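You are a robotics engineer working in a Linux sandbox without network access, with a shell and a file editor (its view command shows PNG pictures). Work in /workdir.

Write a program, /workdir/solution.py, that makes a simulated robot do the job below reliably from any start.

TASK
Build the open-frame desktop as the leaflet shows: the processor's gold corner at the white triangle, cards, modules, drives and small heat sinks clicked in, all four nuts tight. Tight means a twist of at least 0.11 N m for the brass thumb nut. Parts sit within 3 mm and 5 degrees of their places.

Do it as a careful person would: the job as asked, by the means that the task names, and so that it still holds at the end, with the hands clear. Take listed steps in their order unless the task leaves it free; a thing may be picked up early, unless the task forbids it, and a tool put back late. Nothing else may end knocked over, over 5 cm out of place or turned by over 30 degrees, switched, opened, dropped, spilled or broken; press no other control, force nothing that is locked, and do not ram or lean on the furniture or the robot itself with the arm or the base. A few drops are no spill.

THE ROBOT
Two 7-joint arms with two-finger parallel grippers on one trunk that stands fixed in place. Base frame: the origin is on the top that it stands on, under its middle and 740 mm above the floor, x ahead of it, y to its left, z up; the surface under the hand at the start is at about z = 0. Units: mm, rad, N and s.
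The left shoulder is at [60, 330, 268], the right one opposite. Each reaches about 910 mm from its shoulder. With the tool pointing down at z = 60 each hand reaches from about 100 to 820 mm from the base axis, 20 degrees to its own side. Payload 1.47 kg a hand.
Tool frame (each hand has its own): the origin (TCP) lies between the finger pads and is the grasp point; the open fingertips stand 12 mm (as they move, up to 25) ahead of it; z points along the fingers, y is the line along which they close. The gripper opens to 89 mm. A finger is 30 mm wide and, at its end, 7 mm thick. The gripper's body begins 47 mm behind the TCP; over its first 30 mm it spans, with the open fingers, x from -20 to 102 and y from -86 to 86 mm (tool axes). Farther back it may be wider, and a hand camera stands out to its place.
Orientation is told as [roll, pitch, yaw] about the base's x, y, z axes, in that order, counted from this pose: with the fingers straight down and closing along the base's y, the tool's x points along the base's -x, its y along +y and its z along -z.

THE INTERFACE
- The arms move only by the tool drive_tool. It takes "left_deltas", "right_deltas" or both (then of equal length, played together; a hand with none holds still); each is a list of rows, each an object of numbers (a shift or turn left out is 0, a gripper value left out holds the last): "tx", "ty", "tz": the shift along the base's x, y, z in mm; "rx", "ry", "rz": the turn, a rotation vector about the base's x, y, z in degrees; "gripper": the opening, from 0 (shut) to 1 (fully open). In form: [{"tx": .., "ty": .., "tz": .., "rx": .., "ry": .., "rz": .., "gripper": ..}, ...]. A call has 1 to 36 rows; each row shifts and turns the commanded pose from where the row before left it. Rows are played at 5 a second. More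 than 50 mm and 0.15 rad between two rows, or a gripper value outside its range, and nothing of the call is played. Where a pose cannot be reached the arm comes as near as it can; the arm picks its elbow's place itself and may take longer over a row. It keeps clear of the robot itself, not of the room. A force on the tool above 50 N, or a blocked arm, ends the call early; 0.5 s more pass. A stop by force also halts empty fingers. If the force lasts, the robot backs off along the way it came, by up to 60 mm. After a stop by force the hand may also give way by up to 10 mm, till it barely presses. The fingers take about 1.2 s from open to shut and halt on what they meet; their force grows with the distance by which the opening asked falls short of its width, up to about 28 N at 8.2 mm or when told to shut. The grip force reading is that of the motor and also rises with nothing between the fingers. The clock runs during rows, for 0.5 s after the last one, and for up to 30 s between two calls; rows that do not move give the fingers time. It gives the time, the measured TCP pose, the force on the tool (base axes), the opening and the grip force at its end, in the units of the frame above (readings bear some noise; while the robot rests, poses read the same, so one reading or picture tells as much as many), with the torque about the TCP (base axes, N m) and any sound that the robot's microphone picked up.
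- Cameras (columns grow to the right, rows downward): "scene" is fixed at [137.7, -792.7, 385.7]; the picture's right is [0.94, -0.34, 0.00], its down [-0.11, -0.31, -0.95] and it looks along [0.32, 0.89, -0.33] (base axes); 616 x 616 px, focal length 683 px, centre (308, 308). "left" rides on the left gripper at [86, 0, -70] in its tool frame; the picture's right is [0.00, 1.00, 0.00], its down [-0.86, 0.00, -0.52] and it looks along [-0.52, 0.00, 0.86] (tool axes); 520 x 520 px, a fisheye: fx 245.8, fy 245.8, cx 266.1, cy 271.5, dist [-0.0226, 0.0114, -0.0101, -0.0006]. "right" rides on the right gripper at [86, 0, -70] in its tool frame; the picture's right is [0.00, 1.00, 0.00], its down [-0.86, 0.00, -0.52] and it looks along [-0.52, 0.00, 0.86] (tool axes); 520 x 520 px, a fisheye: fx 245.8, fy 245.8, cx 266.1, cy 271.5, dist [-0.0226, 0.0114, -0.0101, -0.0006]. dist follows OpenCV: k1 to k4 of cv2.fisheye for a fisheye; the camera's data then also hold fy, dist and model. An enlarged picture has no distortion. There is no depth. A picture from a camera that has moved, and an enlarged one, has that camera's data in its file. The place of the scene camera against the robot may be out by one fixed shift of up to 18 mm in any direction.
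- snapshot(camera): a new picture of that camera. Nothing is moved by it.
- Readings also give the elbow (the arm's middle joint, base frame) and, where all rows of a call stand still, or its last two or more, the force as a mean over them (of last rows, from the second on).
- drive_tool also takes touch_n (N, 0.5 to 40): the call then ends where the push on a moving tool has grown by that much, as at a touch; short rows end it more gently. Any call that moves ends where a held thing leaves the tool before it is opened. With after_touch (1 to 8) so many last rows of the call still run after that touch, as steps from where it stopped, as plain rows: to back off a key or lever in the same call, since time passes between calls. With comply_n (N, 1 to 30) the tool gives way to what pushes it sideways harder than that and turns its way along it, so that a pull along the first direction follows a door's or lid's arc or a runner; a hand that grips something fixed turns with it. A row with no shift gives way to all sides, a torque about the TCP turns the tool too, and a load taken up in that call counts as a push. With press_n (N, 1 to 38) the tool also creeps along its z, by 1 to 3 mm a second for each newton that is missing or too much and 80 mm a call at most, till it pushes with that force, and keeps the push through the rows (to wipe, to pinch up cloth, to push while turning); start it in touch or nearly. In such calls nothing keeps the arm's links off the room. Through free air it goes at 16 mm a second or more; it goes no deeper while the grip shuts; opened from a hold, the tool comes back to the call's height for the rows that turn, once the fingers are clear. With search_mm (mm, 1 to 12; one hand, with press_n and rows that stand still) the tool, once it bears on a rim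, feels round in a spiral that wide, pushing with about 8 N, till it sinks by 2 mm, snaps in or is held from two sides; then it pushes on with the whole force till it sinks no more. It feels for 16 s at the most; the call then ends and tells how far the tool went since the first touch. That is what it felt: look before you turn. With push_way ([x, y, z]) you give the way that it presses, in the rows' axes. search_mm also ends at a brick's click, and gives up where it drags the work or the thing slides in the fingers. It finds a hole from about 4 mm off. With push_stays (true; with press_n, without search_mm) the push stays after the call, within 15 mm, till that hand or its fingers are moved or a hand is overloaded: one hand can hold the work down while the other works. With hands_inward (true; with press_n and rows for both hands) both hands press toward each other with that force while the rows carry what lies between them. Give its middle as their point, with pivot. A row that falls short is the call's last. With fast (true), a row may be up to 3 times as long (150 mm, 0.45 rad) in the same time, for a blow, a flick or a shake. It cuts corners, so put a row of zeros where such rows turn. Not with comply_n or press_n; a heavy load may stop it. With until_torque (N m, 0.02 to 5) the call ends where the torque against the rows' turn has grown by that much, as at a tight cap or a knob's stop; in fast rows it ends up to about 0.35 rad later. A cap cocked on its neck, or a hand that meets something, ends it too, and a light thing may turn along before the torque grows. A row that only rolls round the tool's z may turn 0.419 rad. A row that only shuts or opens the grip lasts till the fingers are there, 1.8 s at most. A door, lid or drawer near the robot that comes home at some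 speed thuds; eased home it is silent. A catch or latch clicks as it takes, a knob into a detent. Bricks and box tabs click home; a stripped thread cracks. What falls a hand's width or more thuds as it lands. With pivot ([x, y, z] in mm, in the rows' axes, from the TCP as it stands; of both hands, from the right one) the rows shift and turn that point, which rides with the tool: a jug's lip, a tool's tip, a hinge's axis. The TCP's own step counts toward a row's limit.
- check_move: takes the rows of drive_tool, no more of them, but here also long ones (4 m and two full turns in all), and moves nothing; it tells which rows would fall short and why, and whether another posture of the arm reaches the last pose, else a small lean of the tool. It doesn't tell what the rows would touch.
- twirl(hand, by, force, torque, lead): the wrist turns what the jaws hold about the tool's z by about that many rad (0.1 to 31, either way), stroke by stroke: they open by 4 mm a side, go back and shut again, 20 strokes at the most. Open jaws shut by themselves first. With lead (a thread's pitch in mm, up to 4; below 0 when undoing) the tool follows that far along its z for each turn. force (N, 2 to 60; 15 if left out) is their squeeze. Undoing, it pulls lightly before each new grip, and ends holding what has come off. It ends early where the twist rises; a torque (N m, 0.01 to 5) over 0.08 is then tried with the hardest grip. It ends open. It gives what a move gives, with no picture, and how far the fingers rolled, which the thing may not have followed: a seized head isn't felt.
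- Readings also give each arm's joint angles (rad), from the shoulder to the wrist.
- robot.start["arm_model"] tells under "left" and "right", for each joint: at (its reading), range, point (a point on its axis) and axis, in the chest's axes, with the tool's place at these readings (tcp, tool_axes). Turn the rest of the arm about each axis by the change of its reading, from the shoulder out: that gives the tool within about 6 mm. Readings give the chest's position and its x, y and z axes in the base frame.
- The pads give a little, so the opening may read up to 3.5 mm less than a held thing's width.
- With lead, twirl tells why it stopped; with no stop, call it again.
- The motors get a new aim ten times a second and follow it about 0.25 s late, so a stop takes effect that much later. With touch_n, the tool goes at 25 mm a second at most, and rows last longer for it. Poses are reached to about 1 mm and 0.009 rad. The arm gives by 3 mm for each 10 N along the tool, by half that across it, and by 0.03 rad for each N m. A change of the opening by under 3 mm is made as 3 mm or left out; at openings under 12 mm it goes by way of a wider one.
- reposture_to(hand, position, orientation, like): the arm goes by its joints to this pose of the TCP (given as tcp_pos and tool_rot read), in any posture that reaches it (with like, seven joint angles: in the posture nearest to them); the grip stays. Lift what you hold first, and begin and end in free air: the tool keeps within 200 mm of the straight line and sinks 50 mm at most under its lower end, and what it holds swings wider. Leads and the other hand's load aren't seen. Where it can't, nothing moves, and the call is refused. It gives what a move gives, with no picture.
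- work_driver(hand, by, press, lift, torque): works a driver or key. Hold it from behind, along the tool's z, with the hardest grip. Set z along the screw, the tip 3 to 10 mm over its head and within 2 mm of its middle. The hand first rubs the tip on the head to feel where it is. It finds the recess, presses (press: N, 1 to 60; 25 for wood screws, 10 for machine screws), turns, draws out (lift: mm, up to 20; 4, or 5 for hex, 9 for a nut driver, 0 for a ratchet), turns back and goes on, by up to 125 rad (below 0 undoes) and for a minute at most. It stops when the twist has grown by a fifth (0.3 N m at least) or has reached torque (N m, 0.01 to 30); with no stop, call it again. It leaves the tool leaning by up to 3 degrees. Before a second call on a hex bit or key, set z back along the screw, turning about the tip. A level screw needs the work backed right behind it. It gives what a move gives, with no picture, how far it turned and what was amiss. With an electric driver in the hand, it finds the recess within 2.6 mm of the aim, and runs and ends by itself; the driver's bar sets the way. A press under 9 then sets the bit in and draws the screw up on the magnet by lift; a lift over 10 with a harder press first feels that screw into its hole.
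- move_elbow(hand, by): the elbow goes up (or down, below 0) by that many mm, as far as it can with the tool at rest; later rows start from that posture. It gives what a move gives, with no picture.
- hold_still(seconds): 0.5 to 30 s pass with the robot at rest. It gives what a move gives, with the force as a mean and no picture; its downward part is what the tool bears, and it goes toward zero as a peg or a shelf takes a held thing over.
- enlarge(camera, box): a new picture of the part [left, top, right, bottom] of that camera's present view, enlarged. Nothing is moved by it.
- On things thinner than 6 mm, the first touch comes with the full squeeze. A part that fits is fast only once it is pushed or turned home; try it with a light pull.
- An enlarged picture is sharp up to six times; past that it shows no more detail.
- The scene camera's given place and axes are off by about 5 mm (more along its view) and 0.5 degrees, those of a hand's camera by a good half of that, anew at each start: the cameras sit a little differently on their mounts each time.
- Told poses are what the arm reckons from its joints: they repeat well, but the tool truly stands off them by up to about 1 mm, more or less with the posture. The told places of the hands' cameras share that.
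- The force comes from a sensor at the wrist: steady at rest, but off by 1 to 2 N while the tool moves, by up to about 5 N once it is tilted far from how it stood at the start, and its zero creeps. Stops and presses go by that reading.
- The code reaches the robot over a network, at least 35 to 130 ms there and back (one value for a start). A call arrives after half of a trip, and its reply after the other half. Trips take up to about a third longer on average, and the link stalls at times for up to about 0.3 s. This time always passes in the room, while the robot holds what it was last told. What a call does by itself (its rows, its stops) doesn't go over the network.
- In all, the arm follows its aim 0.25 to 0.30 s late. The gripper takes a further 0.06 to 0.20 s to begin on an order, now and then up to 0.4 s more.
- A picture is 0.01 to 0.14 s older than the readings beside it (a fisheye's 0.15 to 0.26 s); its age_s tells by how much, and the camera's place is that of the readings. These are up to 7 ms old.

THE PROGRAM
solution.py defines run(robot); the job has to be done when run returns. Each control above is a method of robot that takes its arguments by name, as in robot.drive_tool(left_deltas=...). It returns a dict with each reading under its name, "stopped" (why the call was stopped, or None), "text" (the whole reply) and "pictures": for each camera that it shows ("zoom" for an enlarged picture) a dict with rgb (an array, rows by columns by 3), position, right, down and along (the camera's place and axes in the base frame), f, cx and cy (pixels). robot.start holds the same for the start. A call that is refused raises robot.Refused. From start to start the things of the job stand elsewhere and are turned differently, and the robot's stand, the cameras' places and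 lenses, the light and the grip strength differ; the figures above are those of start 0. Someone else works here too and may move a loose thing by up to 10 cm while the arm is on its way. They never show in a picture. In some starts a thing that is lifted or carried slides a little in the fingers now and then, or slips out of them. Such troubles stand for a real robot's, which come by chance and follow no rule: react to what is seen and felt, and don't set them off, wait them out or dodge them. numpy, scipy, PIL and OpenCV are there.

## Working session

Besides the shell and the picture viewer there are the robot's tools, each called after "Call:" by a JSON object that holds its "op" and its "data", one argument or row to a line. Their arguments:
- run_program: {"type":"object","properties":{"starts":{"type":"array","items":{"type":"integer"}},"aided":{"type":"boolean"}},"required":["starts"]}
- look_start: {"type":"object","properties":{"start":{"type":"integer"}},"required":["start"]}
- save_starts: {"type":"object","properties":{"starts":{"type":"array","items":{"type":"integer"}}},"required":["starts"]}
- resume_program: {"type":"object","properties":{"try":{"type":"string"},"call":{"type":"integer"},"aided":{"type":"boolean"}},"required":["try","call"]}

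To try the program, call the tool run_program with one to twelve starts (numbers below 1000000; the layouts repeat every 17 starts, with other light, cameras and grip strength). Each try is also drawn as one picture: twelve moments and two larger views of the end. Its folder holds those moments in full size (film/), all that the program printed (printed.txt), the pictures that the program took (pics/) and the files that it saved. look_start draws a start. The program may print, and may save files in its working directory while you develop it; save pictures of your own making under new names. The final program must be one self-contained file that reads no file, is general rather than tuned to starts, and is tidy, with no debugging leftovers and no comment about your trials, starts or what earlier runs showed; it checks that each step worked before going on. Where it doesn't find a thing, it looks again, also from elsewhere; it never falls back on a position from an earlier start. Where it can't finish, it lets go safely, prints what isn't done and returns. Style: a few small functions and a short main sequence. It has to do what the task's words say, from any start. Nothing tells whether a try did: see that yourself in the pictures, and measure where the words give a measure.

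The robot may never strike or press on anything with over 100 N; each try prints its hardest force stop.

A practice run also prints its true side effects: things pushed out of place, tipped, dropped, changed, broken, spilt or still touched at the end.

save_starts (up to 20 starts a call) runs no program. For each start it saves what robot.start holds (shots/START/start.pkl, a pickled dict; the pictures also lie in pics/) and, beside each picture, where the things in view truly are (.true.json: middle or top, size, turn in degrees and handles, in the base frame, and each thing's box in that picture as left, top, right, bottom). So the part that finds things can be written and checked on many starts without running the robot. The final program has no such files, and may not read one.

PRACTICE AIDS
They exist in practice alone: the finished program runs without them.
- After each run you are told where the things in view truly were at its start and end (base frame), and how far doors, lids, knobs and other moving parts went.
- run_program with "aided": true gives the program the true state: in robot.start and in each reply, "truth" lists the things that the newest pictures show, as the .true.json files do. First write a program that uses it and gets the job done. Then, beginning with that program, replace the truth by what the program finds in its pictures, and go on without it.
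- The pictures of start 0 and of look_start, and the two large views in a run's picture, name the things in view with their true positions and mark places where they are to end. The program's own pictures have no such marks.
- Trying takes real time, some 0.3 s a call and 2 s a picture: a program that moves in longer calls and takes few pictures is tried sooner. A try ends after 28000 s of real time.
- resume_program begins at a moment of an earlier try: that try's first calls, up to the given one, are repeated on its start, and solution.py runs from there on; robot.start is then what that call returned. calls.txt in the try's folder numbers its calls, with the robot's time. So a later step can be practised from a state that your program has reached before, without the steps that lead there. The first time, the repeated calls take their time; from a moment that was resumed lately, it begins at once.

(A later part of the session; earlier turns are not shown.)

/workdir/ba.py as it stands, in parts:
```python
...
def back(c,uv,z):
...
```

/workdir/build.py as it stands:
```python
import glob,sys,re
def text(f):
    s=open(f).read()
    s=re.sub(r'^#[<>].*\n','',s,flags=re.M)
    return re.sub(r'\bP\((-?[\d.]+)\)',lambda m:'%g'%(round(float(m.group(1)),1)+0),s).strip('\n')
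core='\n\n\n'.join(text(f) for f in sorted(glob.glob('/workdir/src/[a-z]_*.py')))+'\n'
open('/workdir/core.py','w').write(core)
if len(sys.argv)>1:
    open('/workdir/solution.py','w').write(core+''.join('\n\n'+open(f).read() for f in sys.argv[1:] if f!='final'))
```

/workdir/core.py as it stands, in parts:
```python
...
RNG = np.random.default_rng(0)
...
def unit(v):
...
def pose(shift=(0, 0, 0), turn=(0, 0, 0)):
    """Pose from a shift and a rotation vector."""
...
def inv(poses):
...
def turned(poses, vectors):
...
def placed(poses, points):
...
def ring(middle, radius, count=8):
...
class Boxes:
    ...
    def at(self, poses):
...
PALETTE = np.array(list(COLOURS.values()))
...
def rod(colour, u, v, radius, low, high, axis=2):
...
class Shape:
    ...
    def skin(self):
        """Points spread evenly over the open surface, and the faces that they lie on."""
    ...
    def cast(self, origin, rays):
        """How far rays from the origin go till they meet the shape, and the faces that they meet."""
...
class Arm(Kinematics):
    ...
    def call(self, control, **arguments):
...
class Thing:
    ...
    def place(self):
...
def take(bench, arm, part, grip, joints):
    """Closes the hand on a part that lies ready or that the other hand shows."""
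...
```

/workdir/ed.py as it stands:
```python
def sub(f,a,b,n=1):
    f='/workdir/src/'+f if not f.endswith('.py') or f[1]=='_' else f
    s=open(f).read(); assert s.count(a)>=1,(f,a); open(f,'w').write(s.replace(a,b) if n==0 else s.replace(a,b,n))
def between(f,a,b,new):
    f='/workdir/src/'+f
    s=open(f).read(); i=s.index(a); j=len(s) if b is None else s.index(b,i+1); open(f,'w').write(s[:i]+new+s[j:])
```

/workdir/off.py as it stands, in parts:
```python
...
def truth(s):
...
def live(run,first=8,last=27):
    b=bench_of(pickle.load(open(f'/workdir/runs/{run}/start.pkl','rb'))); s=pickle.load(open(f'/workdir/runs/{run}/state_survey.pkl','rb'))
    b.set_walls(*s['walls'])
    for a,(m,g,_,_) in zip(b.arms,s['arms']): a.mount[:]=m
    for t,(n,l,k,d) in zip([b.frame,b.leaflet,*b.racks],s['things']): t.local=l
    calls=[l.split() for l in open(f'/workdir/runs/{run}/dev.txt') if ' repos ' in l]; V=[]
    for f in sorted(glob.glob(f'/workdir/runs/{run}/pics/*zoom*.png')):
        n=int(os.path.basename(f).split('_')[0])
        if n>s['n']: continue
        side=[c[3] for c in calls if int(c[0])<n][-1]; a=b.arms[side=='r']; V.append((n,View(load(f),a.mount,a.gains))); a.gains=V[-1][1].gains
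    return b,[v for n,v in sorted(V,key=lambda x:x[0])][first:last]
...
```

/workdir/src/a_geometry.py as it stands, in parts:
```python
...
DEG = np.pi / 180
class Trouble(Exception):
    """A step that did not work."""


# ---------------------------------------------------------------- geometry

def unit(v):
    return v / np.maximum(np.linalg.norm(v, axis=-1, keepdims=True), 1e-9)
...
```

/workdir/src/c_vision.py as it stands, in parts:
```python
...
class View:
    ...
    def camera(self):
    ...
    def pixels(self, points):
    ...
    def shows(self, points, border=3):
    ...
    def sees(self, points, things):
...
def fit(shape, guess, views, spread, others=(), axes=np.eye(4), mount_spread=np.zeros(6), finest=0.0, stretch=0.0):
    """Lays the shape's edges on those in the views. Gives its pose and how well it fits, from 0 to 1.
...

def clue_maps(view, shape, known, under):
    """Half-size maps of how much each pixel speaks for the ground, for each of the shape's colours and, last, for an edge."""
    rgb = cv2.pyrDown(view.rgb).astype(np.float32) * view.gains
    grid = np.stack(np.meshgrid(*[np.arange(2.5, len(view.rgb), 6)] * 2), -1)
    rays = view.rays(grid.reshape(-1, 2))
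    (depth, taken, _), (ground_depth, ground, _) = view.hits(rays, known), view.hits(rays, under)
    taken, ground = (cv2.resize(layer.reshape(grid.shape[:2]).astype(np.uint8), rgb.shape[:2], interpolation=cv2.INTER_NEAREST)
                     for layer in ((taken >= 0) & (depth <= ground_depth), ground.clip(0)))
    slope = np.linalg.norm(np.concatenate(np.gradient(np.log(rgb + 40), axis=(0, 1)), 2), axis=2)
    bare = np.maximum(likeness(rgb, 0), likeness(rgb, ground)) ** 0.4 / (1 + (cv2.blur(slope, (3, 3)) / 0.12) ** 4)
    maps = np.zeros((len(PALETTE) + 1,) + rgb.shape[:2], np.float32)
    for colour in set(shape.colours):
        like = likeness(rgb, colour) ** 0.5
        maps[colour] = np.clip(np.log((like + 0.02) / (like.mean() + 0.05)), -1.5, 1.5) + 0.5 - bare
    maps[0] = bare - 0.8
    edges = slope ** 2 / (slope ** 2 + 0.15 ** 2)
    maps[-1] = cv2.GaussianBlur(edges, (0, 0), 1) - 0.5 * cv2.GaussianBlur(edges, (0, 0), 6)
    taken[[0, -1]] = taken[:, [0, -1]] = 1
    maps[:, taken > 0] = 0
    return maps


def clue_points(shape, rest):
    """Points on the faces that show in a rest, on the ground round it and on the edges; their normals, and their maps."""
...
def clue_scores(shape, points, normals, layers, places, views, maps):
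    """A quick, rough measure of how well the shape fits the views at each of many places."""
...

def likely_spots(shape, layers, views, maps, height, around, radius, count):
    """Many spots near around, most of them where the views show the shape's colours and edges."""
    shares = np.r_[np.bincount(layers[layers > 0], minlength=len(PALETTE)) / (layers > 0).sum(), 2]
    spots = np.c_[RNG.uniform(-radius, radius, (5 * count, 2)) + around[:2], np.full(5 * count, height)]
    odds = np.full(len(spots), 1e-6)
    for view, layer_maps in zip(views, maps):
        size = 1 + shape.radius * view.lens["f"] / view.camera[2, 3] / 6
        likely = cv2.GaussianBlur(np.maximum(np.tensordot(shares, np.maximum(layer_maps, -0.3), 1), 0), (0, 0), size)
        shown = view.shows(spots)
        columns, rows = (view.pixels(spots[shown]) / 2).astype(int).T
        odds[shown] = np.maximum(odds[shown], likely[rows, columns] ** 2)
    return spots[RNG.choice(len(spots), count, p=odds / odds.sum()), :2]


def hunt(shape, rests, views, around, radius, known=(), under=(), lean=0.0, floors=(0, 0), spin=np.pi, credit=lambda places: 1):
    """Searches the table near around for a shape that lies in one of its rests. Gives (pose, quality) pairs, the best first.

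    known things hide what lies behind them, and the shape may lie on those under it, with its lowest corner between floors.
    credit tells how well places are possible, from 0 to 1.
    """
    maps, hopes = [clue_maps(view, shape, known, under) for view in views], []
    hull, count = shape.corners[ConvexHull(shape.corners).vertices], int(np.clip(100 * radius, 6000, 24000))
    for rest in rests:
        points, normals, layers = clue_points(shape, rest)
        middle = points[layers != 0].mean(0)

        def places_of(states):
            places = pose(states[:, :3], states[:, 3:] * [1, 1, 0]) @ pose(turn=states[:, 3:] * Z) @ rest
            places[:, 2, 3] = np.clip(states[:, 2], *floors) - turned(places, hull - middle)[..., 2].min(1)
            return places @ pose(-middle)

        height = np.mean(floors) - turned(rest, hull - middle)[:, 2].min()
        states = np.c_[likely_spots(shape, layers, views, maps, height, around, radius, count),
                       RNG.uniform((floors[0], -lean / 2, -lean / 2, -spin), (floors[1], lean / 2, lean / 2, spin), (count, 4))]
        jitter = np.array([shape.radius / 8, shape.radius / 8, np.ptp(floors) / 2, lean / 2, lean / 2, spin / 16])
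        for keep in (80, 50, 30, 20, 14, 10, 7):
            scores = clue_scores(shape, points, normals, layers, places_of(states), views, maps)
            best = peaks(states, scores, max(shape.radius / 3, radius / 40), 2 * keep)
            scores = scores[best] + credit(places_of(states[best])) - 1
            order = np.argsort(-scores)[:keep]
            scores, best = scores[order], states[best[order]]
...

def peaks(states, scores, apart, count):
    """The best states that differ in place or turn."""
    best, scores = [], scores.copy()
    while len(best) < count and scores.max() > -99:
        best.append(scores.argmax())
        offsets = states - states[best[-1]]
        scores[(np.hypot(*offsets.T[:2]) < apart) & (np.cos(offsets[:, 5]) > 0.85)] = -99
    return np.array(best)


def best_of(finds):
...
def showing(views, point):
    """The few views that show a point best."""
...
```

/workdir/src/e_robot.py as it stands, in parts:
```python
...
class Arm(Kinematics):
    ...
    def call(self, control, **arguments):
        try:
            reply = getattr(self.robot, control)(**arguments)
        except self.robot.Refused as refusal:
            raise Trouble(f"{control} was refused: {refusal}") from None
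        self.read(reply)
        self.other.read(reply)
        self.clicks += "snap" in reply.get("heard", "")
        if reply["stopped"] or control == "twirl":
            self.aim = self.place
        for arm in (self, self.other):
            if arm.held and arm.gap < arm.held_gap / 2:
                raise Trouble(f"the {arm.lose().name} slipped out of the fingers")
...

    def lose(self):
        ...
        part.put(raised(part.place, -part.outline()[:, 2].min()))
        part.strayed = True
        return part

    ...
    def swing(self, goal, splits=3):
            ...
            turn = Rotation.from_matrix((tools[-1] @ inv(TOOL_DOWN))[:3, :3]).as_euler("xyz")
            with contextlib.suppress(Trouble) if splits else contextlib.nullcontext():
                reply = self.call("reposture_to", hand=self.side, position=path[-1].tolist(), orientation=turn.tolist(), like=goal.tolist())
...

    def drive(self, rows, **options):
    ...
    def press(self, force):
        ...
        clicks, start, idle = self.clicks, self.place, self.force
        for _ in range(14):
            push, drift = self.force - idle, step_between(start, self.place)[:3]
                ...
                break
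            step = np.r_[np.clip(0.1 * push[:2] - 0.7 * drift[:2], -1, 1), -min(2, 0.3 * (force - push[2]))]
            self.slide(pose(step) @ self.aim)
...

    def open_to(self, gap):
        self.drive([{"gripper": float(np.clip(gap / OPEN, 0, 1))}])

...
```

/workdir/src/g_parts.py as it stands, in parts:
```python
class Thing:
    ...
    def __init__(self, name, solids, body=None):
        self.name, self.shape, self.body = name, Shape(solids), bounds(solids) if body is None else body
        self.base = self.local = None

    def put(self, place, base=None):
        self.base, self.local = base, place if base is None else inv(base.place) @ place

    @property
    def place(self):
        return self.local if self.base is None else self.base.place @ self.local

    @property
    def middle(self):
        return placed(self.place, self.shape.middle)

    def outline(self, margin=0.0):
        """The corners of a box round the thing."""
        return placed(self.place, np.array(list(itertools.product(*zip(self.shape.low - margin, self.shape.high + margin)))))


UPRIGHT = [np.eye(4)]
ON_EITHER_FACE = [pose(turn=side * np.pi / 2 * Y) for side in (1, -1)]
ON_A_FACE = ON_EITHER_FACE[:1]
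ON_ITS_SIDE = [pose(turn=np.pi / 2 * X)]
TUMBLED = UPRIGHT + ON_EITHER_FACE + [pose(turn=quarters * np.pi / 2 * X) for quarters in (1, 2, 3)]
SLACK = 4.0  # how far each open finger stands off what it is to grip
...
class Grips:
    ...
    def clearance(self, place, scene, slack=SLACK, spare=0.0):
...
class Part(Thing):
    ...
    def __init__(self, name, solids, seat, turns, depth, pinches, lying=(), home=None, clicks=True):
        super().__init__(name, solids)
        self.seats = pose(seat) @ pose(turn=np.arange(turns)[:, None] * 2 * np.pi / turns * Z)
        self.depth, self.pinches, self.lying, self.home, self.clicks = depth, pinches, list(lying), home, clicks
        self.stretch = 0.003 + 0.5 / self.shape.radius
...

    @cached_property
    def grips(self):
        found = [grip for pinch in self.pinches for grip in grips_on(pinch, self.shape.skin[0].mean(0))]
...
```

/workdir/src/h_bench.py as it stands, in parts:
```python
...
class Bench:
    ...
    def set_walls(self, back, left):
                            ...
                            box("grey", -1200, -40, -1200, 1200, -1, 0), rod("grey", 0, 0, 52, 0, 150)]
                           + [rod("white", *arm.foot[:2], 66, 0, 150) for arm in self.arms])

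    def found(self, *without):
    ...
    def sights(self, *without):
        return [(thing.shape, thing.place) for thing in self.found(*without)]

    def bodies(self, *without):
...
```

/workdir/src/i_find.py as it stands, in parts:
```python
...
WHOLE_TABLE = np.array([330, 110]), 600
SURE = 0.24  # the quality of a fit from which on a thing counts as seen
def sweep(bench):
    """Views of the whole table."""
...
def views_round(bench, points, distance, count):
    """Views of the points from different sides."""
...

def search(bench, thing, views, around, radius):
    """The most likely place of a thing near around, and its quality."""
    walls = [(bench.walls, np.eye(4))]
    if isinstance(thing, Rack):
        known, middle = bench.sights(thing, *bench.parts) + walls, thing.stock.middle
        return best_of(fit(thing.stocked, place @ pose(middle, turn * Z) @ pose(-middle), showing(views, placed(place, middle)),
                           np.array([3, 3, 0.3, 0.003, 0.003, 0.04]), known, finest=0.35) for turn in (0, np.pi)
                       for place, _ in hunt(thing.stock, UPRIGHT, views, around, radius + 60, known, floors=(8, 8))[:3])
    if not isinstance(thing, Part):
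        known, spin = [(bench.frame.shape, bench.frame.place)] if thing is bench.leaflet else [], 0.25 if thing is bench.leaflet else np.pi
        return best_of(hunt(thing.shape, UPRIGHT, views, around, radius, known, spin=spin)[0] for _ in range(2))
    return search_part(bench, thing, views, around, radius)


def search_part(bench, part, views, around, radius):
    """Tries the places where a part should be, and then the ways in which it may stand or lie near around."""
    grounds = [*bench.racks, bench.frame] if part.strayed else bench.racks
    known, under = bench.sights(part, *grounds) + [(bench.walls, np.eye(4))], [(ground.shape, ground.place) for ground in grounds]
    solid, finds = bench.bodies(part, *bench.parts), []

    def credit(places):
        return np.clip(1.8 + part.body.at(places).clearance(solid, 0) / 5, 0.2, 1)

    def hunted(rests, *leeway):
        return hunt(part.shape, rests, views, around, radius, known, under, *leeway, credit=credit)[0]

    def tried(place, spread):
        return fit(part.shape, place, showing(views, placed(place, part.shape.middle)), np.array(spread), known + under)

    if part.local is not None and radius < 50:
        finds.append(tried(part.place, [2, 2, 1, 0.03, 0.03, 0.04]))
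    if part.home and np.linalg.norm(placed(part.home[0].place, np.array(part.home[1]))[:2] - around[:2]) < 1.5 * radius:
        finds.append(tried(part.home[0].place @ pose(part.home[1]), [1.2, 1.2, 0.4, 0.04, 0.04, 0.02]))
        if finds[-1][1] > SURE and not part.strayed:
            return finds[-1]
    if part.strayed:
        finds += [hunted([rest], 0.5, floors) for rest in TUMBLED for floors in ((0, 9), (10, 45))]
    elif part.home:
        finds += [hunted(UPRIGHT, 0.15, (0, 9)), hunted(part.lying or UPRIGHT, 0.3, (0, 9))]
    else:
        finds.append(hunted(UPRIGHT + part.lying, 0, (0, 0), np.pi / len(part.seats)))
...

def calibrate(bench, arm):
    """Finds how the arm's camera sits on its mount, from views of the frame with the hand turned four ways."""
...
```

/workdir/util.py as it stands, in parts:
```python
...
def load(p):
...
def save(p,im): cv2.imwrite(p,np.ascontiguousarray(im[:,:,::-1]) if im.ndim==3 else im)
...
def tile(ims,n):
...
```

View /workdir/v/a.png

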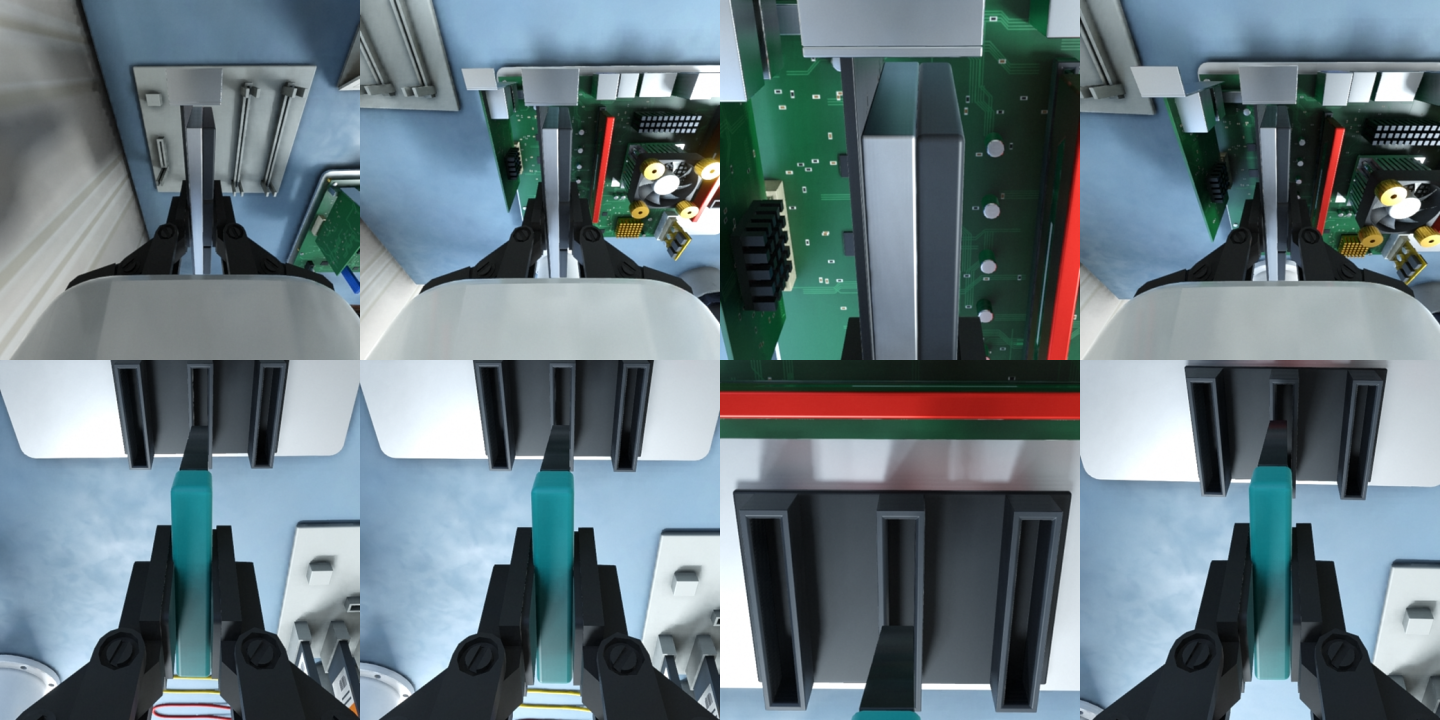

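```bash
cd /workdir; sed -n '1084,1093p' runs/018_start39/calls.txt | cut -c1-100; cat > pc.py <<'E'
"""pc.py RUN COLS SIZE call... : the first picture taken at or after each call"""
import sys,glob,os
from util import *
run=sys.argv[1]; fs=sorted(glob.glob(f'runs/{run}/pics/*zoom*.png'),key=lambda f:int(os.path.basename(f).split('_')[0]))
calls=[int(l.split()[0].strip(':.')) for l in open(f'runs/{run}/calls.txt') if 'enlarge' in l]; S=int(sys.argv[3]); ims=[]
print(len(fs),len(calls))
for a in sys.argv[4:]:
    a,_,n=a.partition('+'); k=min(i for i,c in enumerate(calls) if c>=int(a))
    for j in range(k,k+int(n or 1)): im=cv2.resize(load(fs[j])['rgb'],(S,S),interpolation=cv2.INTER_AREA); cv2.putText(im,str(calls[j]),(3,14),0,.5,(255,255,0)); ims.append(im)
save('v/a.png',tile(ims,int(sys.argv[2])))
E
grep -n "teal disk drive is not home" -B2 runs/018_start39/dev.txt | cut -c1-80;  python3 pc.py 018_start39 4 360 1070 1084+3 1505+4
```

```text
1084 2386.2 s reposture_to
1085 2388.1 s reposture_to
1086 2389.9 s reposture_to
1087 2390.9 s hold_still
1088 2391.0 s enlarge
1089 2392.5 s reposture_to
1090 2393.6 s hold_still
1091 2393.7 s enlarge
1092 2421.7 s reposture_to
1093 2422.7 s hold_still
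1339-  1494 t3631 drive r 4x{tx: 0.64, ty: 0.32, tz: 36.26, rx: 0.29, ry: -0.1, 
1340-press_home PRESSED False (6.2s)
1341:SAY teal disk drive: the teal disk drive is not home
376 376
```

View /workdir/v/a.png

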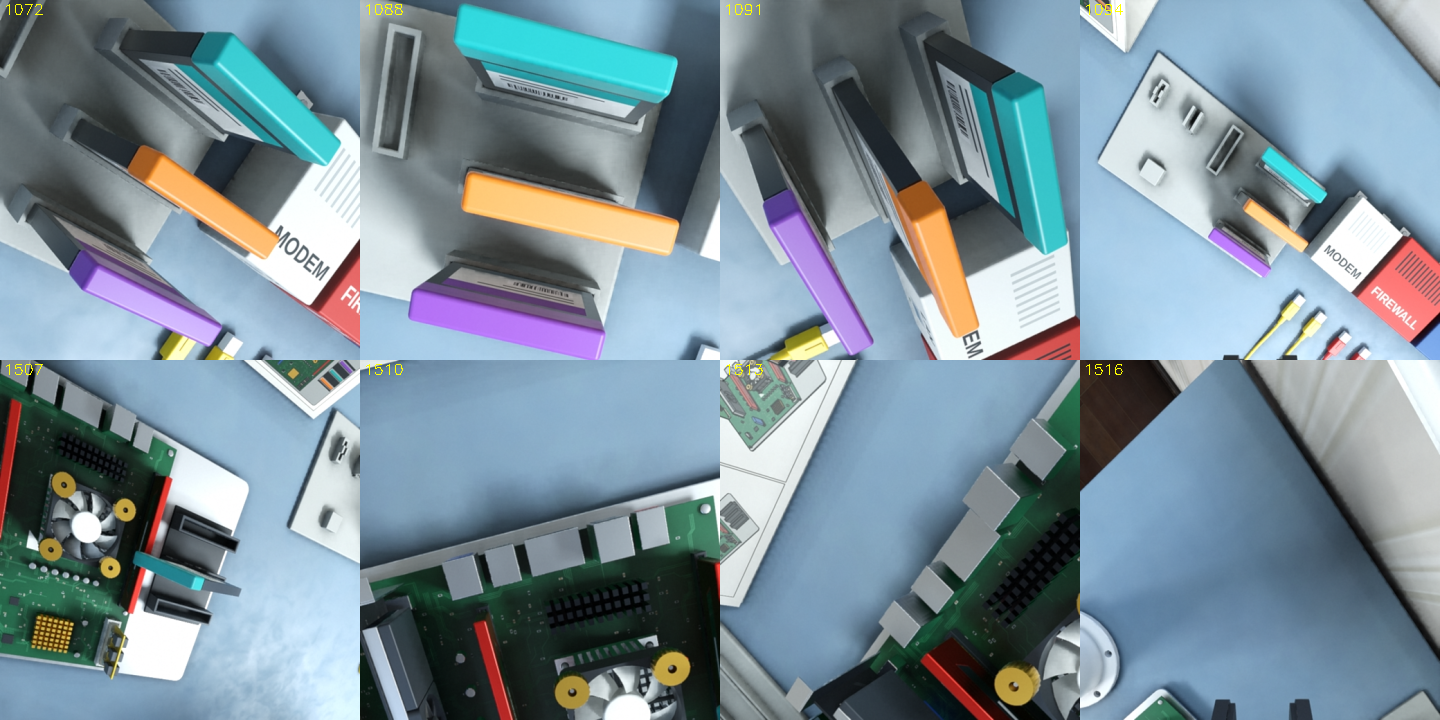

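```bash
cd /workdir; export OMP_NUM_THREADS=1 OPENBLAS_NUM_THREADS=1; python3 build.py >/dev/null; python3 - <<'E'
from off import *
import collections
D=collections.defaultdict(list)
for s in range(17):
    seen=set()
    for t in truth(s):
        if 'tilt' in t and (t['name'],tuple(np.round(np.array(t['centre'])/8))) not in seen: seen.add((t['name'],tuple(np.round(np.array(t['centre'])/8)))); D[t['name']].append(t['tilt'])
for k,v in D.items(): print(k,dict(collections.Counter(v)))
E
grep -h "^search" runs/018*/dev.txt | grep " r22 " | grep -e flash -e "memory" -e power -e coin -e disk -e network -e graphics | awk '{print $2, $(NF-7),$(NF-6),$(NF-5)}' | grep "1.0\]" | sort | uniq -c | sort -k2,2 -k1,1nr | awk '{printf "%s %s%s%s x%s; ", $2,$3,$4,$5,$1}'
```

```text
computer frame {0: 17}
processor {0: 18}
processor cooler {0: 17}
cooler fan {0: 17}
network card {97: 1, 90: 3, 1: 3, 92: 2, 81: 2, 96: 1, 86: 2, 93: 1, 95: 1, 10: 1}
graphics card {1: 10, 90: 3, 93: 1, 73: 1, 87: 1, 92: 1}
memory stick {0: 34}
teal disk drive {0: 17}
orange disk drive {0: 17}
purple disk drive {0: 17, 2: 1}
power module {96: 1, 0: 11, 91: 1, 90: 3, 97: 1}
flash module {0: 17}
coin cell {6: 17}
chipset heat sink {0: 17}
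regulator heat sink {90: 13, 0: 4}
brass thumb nut {0: 2}
coin [-0.03,-0.07,1.0] x1; coin [-0.05,-0.06,1.0] x1; coin [-0.06,0.01,1.0] x1; coin [0.0,0.0,1.0] x1; coin [0.0,0.01,1.0] x1; coin [0.0,0.09,1.0] x1; coin [0.01,-0.09,1.0] x1; coin [0.01,0.0,1.0] x1; coin [0.02,-0.01,1.0] x1; coin [0.02,0.01,1.0] x1; flash [-0.03,0.01,1.0] x1; flash [0.0,0.0,1.0] x1; flash [0.03,0.0,1.0] x1; flash [0.04,0.0,1.0] x1; graphics [-0.01,0.0,1.0] x1; graphics [-0.02,0.0,1.0] x1; graphics [-0.03,-0.02,1.0] x1; graphics [-0.03,0.0,1.0] x1; memory [-0.01,0.0,1.0] x4; memory [-0.02,0.0,1.0] x3; memory [0.0,0.0,1.0] x1; memory [0.05,0.0,1.0] x1; network [-0.01,0.0,1.0] x2; network [-0.01,-0.01,1.0] x1; orange [0.0,0.0,1.0] x2; orange [-0.03,-0.08,-1.0] x1; orange [0.0,-0.01,1.0] x1; orange [0.01,0.0,1.0] x1; orange [0.09,0.0,1.0] x1; power [0.0,0.0,1.0] x2; power [-0.01,0.0,1.0] x1; power [-0.02,0.01,1.0] x1; power [0.01,-0.01,1.0] x1; power [0.01,0.0,1.0] x1; power [0.01,0.01,1.0] x1; purple [-0.01,0.02,1.0] x1; purple [-0.02,0.0,1.0] x1; purple [0.0,0.01,1.0] x1; purple [0.01,0.0,1.0] x1; purple [0.02,0.0,1.0] x1; purple [0.03,0.05,1.0] x1; teal [0.0,0.0,1.0] x4; teal [0.0,0.09,-1.0] x1; 
```

```bash
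cd /workdir; cp -r src src_018; python3 - <<'E'
from ed import *
sub('a_geometry.py','''    """A step that did not work."""
''','''    """A step that did not work."""


class Refusal(Trouble):
    """A call that the robot did not take."""
''')
sub('e_robot.py','raise Trouble(f"{control} was refused','raise Refusal(f"{control} was refused')
sub('e_robot.py','with contextlib.suppress(Trouble) if splits','with contextlib.suppress(Refusal) if splits')
sub('e_robot.py','if reply["stopped"] or control == "twirl":','if reply["stopped"] or control == "twirl" or "press_n" in arguments:')
sub('e_robot.py','for _ in range(14):','for _ in range(18):')
sub('e_robot.py','-min(2, 0.3 * (force - push[2]))]','-min(2 + push[2] / 4, 4, 0.4 * (force - push[2]))]')
sub('e_robot.py','''    def open_to(self, gap):''','''    def rock(self, point, turn):
        """Pushes down while the tool turns about a point: to one side, to the other and back."""
        rows = [dict(zip(("rx", "ry", "rz"), (way * turn / DEG / 4).tolist())) for way in np.repeat((0, 1, -1, -1, 1), 4)]
        self.drive(rows, press_n=12, push_way=[0, 0, -1], pivot=(point - self.place[:3, 3]).tolist())

    def open_to(self, gap):''')
sub('e_robot.py','''        part.strayed = True
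        return part''','''        part.lost_at = part.middle
        return part''')
E
grep -n "strayed" src/*.py *.py | cut -c1-140; cat t7.py t1.py
```

```text
src/g_parts.py:87:        self.strayed = self.done = False
src/i_find.py:40:    grounds = [*bench.racks, bench.frame] if part.strayed else bench.racks
src/i_find.py:57:        if finds[-1][1] > SURE and not part.strayed:
src/i_find.py:59:    if part.strayed:
src/k_work.py:190:        part.strayed = True
core.py:787:        part.strayed = True
core.py:1082:        self.strayed = self.done = False
core.py:1247:    grounds = [*bench.racks, bench.frame] if part.strayed else bench.racks
core.py:1264:        if finds[-1][1] > SURE and not part.strayed:
core.py:1266:    if part.strayed:
core.py:1631:        part.strayed = True
devlog.py:77:      things=[(t.name,t.local,bases.index(t.base) if t.base else None,(getattr(t,'done',False),getattr(t,'strayed',False))) for
devlog.py:82:    for t,(n,l,k,done) in zip(things,s['things']): t.local=l; t.base=None if k is None else bases[k]; t.done,t.strayed=done
solution.py:787:        part.strayed = True
solution.py:1082:        self.strayed = self.done = False
solution.py:1247:    grounds = [*bench.racks, bench.frame] if part.strayed else bench.racks
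solution.py:1264:        if finds[-1][1] > SURE and not part.strayed:
solution.py:1266:    if part.strayed:
solution.py:1631:        part.strayed = True
from off import *
import time,sys
def g(p,place,grip): t=place@grip.tools[0]; return 'w%.0f l%.0f'%(grip.widths[0],np.arccos(-t[2,2].clip(-1,1))/DEG)
def found(s):
    B,_=surveyed(s)
    for p,l in zip(B.parts,pickle.load(open(f'data/found{s}.pkl','rb'))): p.local=l
    B.unknown = Boxes.of([(195, 400, -40, 200, 0, 60)]).at(B.racks[0].place)
    return B
if __name__=='__main__':
  cache={}
  for s in map(int,sys.argv[2:]):
    B=found(s); o=[]; t00=time.time()
    for p in [p for step in B.steps for p in sorted(step,key=lambda p:is_covered(B,p))]:
        if p.name in cache: p.grips=cache[p.name]
        if p.local is not None and (sys.argv[1]=='all' or any(k in p.name for k in sys.argv[1].split(','))):
            t0=time.time(); cache[p.name]=G=p.grips; d=''
            try:
                arm,ch=choose(B,p,[(a,at_pick(B,a,p,G)[0]) for a in B.arms]); grip=ch[0]; d=arm.side[0].upper()+g(p,p.place,grip)+' c%.1f'%grip.costs[0]
                while len(ch)>1:
                    arm.held=p; p.base=arm; p.local=inv(grip.tools[0]); meeting(B,arm,p,ch[1]); arm.held=None; arm=arm.other; arm.held=p; p.base=arm; p.local=inv(ch[1].tools[0])
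                    ch[1].costs[:]=0; arm,ch=choose(B,p,[(arm,ch[1])]); grip=ch[0]; d+='>'+arm.side[0].upper()+'w%.0f'%grip.widths[0]
                    if len(d)>40: break
                c,seat,_=at_seat(B,arm,p,grip); d+=' %s c%.1f'%(g(p,seat[0],grip).split()[1],c[0])
            except Trouble as e: d+='FAIL '+str(e)[:12]
            for a in B.arms: a.held=None
            o.append('%s[%s]'%(p.name.split()[-1 if 'nut' in p.name or 'cooler' in p.name else 0][:3],d))
        p.put(B.frame.place@p.seats[0],B.frame)
    print(s,*o,'%.0fs'%(time.time()-t00),flush=True)
import sys,time
from off import *
import core
S0=core.search; Q={}
def spy(b,p,*a):
    o=S0(b,p,*a); Q.setdefault(p,[]).append(o[1]); return o
core.search=spy
for s in map(int,sys.argv[1:]):
    b,V=surveyed(s); T=truth(s); out=[]; t0=time.time(); find_parts(b,V)
    for part in b.parts:
        e=-1 if 'nut' in part.name else err(T,part,part.place)
        out.append('%s %s%s'%(part.name.replace('processor c','c').replace('cooler f','f')[:3],'/'.join('%d'%(q*100) for q in Q[part]),'' if 0<=e<(6.5 if 'card' in part.name else 3.5) else '' if e<0 else '!%d'%e))
    print(s,*out,'%.0fs'%(time.time()-t0),flush=True)
    pickle.dump([p.local for p in b.parts],open(f'data/found{s}.pkl','wb'))
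```

```bash
cd /workdir; python3 - <<'E'
from ed import *
sub('e_robot.py','''        part.lost_at = part.middle
''','''        part.strayed = True
''')
sub('c_vision.py','''        maps[colour] = np.clip(np.log((like + 0.02) / (like.mean() + 0.05)), -1.5, 1.5) + 0.5 - bare
''','''        maps[colour] = np.clip(np.log((like + 0.02) / (like.mean() + 0.05)), -1.5, 1.5) + 0.5 - bare
        maps[colour][cv2.dilate(np.uint8(ground == colour), np.ones((3, 3))) > 0] *= 0.3
''')
between('c_vision.py','def likely_spots(','def peaks(','''def likely_spots(shape, layers, views, maps, height, around, radius, count):
    """Many spots near around, most of them where the views show the shape's colours and edges at the height for that spot."""
    shares = np.r_[np.bincount(layers[layers > 0], minlength=len(PALETTE)) / (layers > 0).sum(), 2]
    spots = RNG.uniform(-radius, radius, (5 * count, 2)) + around[:2]
    spots, odds = np.c_[spots, height(spots)], np.full(len(spots), 1e-6)
    for view, layer_maps in zip(views, maps):
        size = 1 + shape.radius * view.lens["f"] / view.camera[2, 3] / 6
        likely = cv2.GaussianBlur(np.maximum(np.tensordot(shares, np.maximum(layer_maps, -0.3), 1), 0), (0, 0), size)
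        shown = view.shows(spots)
        columns, rows = (view.pixels(spots[shown]) / 2).astype(int).T
        odds[shown] = np.maximum(odds[shown], likely[rows, columns] ** 2)
    return spots[RNG.choice(len(spots), count, p=odds / odds.sum()), :2]


def relief_of(things, around, radius):
    """A function that gives the height of the things over points near around."""
    steps, eye = np.arange(-radius, radius, 3.0), np.r_[around[:2], 1e5]
    sight = np.stack(np.meshgrid(steps, steps, -eye[2], indexing="ij"), -1).reshape(-1, 3)
    depths = np.min([shape.cast(placed(inv(place), eye), unit(sight) @ place[:3, :3])[0] for shape, place in things], 0)
    heights = np.maximum(0, np.linalg.norm(sight, axis=1) - depths).reshape(len(steps), -1)

    def relief(points):
        cells = np.clip((points[..., :2] - around[:2] + radius) / 3 + 0.5, 0, len(steps) - 1).astype(int)
        return heights[cells[..., 0], cells[..., 1]]
    return relief


def flat(points):
    return np.zeros(points.shape[:-1])


class Hunt:
    """The search for a shape near around. The known things hide what lies behind them; it may lie on those under it."""

    def __init__(self, shape, views, around, radius, known=(), under=(), relief=flat, credit=lambda places: 1):
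        self.shape, self.views, self.around, self.radius, self.others = shape, views, around, radius, [*known, *under]
        self.relief, self.credit = relief, credit
        self.maps = [clue_maps(view, shape, known, under) for view in views]
        hull = shape.corners[ConvexHull(shape.corners).vertices]
        self.feet = hull if relief is flat else np.vstack([hull, shape.skin[0][:50]])

    def hopes(self, rest, lean=0.0, floors=(0, 0), spin=np.pi):
        """Rough (place, score) pairs for the shape lying about in a rest, between floors above the relief."""
        shape, count = self.shape, int(np.clip(100 * self.radius, 9000, 24000))
        points, normals, layers = clue_points(shape, rest)
        middle = points[layers != 0].mean(0)

        def places_of(states):
            places = pose(states[:, :3] * [1, 1, 0], states[:, 3:] * [1, 1, 0]) @ pose(turn=states[:, 3:] * Z) @ rest @ pose(-middle)
            feet = placed(places, self.feet)
            places[:, 2, 3] += np.maximum((self.relief(feet) - feet[..., 2]).max(1) + np.clip(states[:, 2], *floors), -feet[..., 2].min(1))
            return places

        height = np.mean(floors) - turned(rest, self.feet - middle)[:, 2].min()
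        states = np.c_[likely_spots(shape, layers, self.views, self.maps, lambda spots: self.relief(spots) + height, self.around, self.radius, count),
                       RNG.uniform((floors[0], -lean / 2, -lean / 2, -spin), (floors[1], lean / 2, lean / 2, spin), (count, 4))]
        jitter = np.array([shape.radius / 8, shape.radius / 8, np.ptp(floors) / 2, *[min(lean / 2, 0.3)] * 2, spin / 16])
        for keep in (80, 50, 30, 20, 14, 10, 7):
            scores = clue_scores(shape, points, normals, layers, places_of(states), self.views, self.maps)
            best = peaks(states, scores, max(shape.radius / 3, self.radius / 40), 2 * keep)
            scores = scores[best] + self.credit(places_of(states[best])) - 1
            order = np.argsort(-scores)[:keep]
            scores, best = scores[order], states[best[order]]
            states = np.repeat(best, 50, 0)
            states += jitter * RNG.normal(size=states.shape) * RNG.random((len(states), 1)) * (np.arange(len(states)) % 50 > 0)[:, None]
            jitter *= 0.75
        return list(zip(places_of(best), scores))

    def fitted(self, place, spread):
        """The fit from a place. Its quality counts less where little of the shape would show."""
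        views = showing(self.views, placed(place, self.shape.middle))
        place, quality = fit(self.shape, place, views, np.array(spread), self.others, finest=0.35)
        shown = np.mean([view.sees(placed(place, self.shape.skin[0][:100]), self.others).mean() for view in views])
        return place, quality * self.credit(place) * min(1, shown / 0.6)

    def finds(self, rest, lean=0.0, floors=(0, 0), spin=np.pi, count=7):
        """(Pose, quality) pairs for the shape lying about in a rest, the best first."""
        spread = np.array([2.5, 2.5, 0.3 + np.ptp(floors) / 4, *[0.003 + min(lean / 3, 0.12)] * 2, 0.06])
        finds = [self.fitted(place, spread) for place, _ in self.hopes(rest, lean, floors, spin)[:count]]
        for wider in (5, 3, 4, 2):
            finds.append(self.fitted(best_of(finds)[0], spread * [wider, wider, 1, 1, 1, wider ** 0.5]))
        return sorted(finds, key=lambda found: -found[1])


''')
sub('c_vision.py','''def clue_maps(view''','''def refit(fitted, guess, spread, wide, rivals=()):
    """A fit within spread of the guess, unless one within wide of it, or of a rival guess, is far better."""
    near = fitted(guess, spread)
    far = fitted(best_of(fitted(start, wide) for start in (guess, *rivals))[0], spread)
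    return far if far[1] > 1.3 * near[1] + 0.03 else near


def clue_maps(view''')
between('i_find.py','def search(bench','def calibrate(','''def search(bench, thing, views, around, radius):
    """The most likely place of a thing near around, and its quality."""
    if isinstance(thing, Rack):
        known, middle = bench.sights(thing, *bench.parts) + [bench.walls], thing.stock.middle
        return best_of(fit(thing.stocked, place @ pose(middle, turn * Z) @ pose(-middle), showing(views, placed(place, middle)),
                           np.array([3, 3, 0.3, 0.003, 0.003, 0.04]), known, finest=0.35) for turn in (0, np.pi)
                       for place, _ in Hunt(thing.stock, views, around, radius + 60, known).finds(UPRIGHT, floors=(8, 8))[:3])
    if not isinstance(thing, Part):
        known, spin = ([bench.frame.sight], 0.25) if thing is bench.leaflet else ([], np.pi)
        return best_of(Hunt(thing.shape, views, around, radius, known).finds(UPRIGHT, spin=spin)[0] for _ in range(2))
    return (search_strayed if thing.strayed else search_part)(bench, thing, views, around, radius)


def search_part(bench, part, views, around, radius):
    """Tries the places where a part should be, and then the ways in which it may stand or lie near around."""
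    solid, finds = bench.bodies(part, *bench.parts), []
    hunt = Hunt(part.shape, views, around, radius, bench.sights(part, *bench.racks) + [bench.walls], [rack.sight for rack in bench.racks],
                credit=lambda places: np.clip(1.8 + part.body.at(places).clearance(solid, 0) / 5, 0.2, 1))

    def tried(place, spread):
        return fit(part.shape, place, showing(views, placed(place, part.shape.middle)), np.array(spread), hunt.others)

    if part.local is not None and radius < 50:
        finds.append(tried(part.place, [2, 2, 1, 0.03, 0.03, 0.04]))
    if part.home and np.linalg.norm(part.holder[:2, 3] - around[:2]) < 1.5 * radius:
        finds.append(refit(tried, part.holder, [1.2, 1.2, 0.4, 0.005, 0.005, 0.01], [1.2, 1.2, 0.4, 0.08, 0.08, 0.02]))
        if finds[-1][1] > SURE:
            return finds[-1]
    on_rack = part.home is not None
    finds.append(hunt.finds(UPRIGHT, 0.15 * on_rack, (0, 9 * on_rack), np.pi if on_rack else np.pi / len(part.seats))[0])
    finds += [hunt.finds(rest, 0.3 * on_rack, (0, 9 * on_rack))[0] for rest in part.lying]
    return best_of(finds)


def search_strayed(bench, part, views, around, radius):
    """Looks for a part that has fallen, in any position and on top of anything."""
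    under = bench.sights(part)
    hunt = Hunt(part.shape, views, around, radius, [bench.walls], under, relief_of(under, around, radius + 2 * part.shape.radius))
    floors = -min(part.shape.radius / 3, 20), 6
    finds = [hunt.finds(rest, lean, floors, count=3)[0] for rest in TUMBLED for lean in (0.3, 1.6)]
    finds.append(hunt.fitted(part.place, [5, 5, 5, 0.1, 0.1, 0.1]))
    best = best_of(finds)[0]
    return best_of(finds + [hunt.fitted(best @ turn, [2, 2, 2, 0.04, 0.04, 0.04]) for turn in part.lookalikes])


def locate(bench, thing):
    """Finds a thing from close by: where it was last seen, else round there, else anywhere on the table."""
    last, best = thing.middle, ((thing.place, 0.0), [])
    for attempt, reach in enumerate((150, 200, 600, 600) if thing.strayed else (0, 150, 600, 600)):
        with contextlib.suppress(Trouble):
            if reach > 300:
                thing.strayed |= attempt == 3
                thing.put(search(bench, thing, sweep(bench), *WHOLE_TABLE)[0])
            elif reach:
                thing.put(search(bench, thing, views_round(bench, ring(last, 170), 400, 2 + thing.strayed), last, reach)[0])
            views = views_round(bench, thing.outline(14), max(260, 190 + thing.shape.radius), 2 + thing.strayed)
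            best = max(best, (search(bench, thing, views, thing.middle, 22), views), key=lambda found: found[0][1])
        (place, quality), views = best
        if quality > SURE - 0.025 * attempt:
            thing.put(place)
            return views
    thing.put(place)
    raise Trouble(f"the {thing.name} was not found")


''')
sub('g_parts.py','''        self.base = self.local = None
''','''        self.base = self.local = None
        self.strayed = False
''')
sub('g_parts.py','self.strayed = self.done = False','self.done = False')
sub('g_parts.py','''    @property
    def middle(self):''','''    @property
    def sight(self):
        return self.shape, self.place

    @property
    def middle(self):''')
sub('g_parts.py','UPRIGHT = [np.eye(4)]','UPRIGHT = np.eye(4)')
sub('g_parts.py','TUMBLED = UPRIGHT + ON_EITHER_FACE + [','TUMBLED = [UPRIGHT] + ON_EITHER_FACE + [')
sub('g_parts.py','''    @cached_property
    def grips(self):''','''    @property
    def holder(self):
        return self.home[0].place @ pose(self.home[1])

    @cached_property
    def lookalikes(self):
        """The turns about its middle after which the part fills the same room, but is not the same."""
        size, middle, turns = self.shape.high - self.shape.low, self.shape.middle, [np.eye(4)]
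        for turn in pose(turn=Rotation.create_group("O").as_rotvec()):
            same = any(np.allclose(turn[:3, :3], (known @ equal)[:3, :3], atol=0.01) for known in turns for equal in self.equals)
            if np.allclose(np.abs(turned(turn, size)), size, atol=1) and not same:
                turns.append(turn)
        return [pose(middle) @ turn @ pose(-middle) for turn in turns[1:]]

    @cached_property
    def grips(self):''')
sub('g_parts.py','''        self.seats = pose(seat) @ pose(turn=np.arange(turns)[:, None] * 2 * np.pi / turns * Z)
''','''        self.equals = pose(turn=np.arange(turns)[:, None] * 2 * np.pi / turns * Z)
        self.seats = pose(seat) @ self.equals
''')
sub('h_bench.py','''                           + [rod("white", *arm.foot[:2], 66, 0, 150) for arm in self.arms])''','''                           + [rod("white", *arm.foot[:2], 66, 0, 150) for arm in self.arms]), np.eye(4)''')
sub('h_bench.py','return [(thing.shape, thing.place) for thing in self.found(*without)]','return [thing.sight for thing in self.found(*without)]')
E
python3 build.py; export OMP_NUM_THREADS=1 OPENBLAS_NUM_THREADS=1; cp -r data data_018 2>/dev/null; du -sh data; (python3 t1.py 0 2 4 6 8 10 12 14 16 > v/t1a.txt 2>&1 &  python3 t1.py 1 3 5 7 9 11 13 15 > v/t1b.txt 2>&1; wait); cat v/t1a.txt v/t1b.txt
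```

```text
568M	data
Still running in the background as job /tmp/bash_jobs.1000/43e241e607b6 (pid 6520).
```

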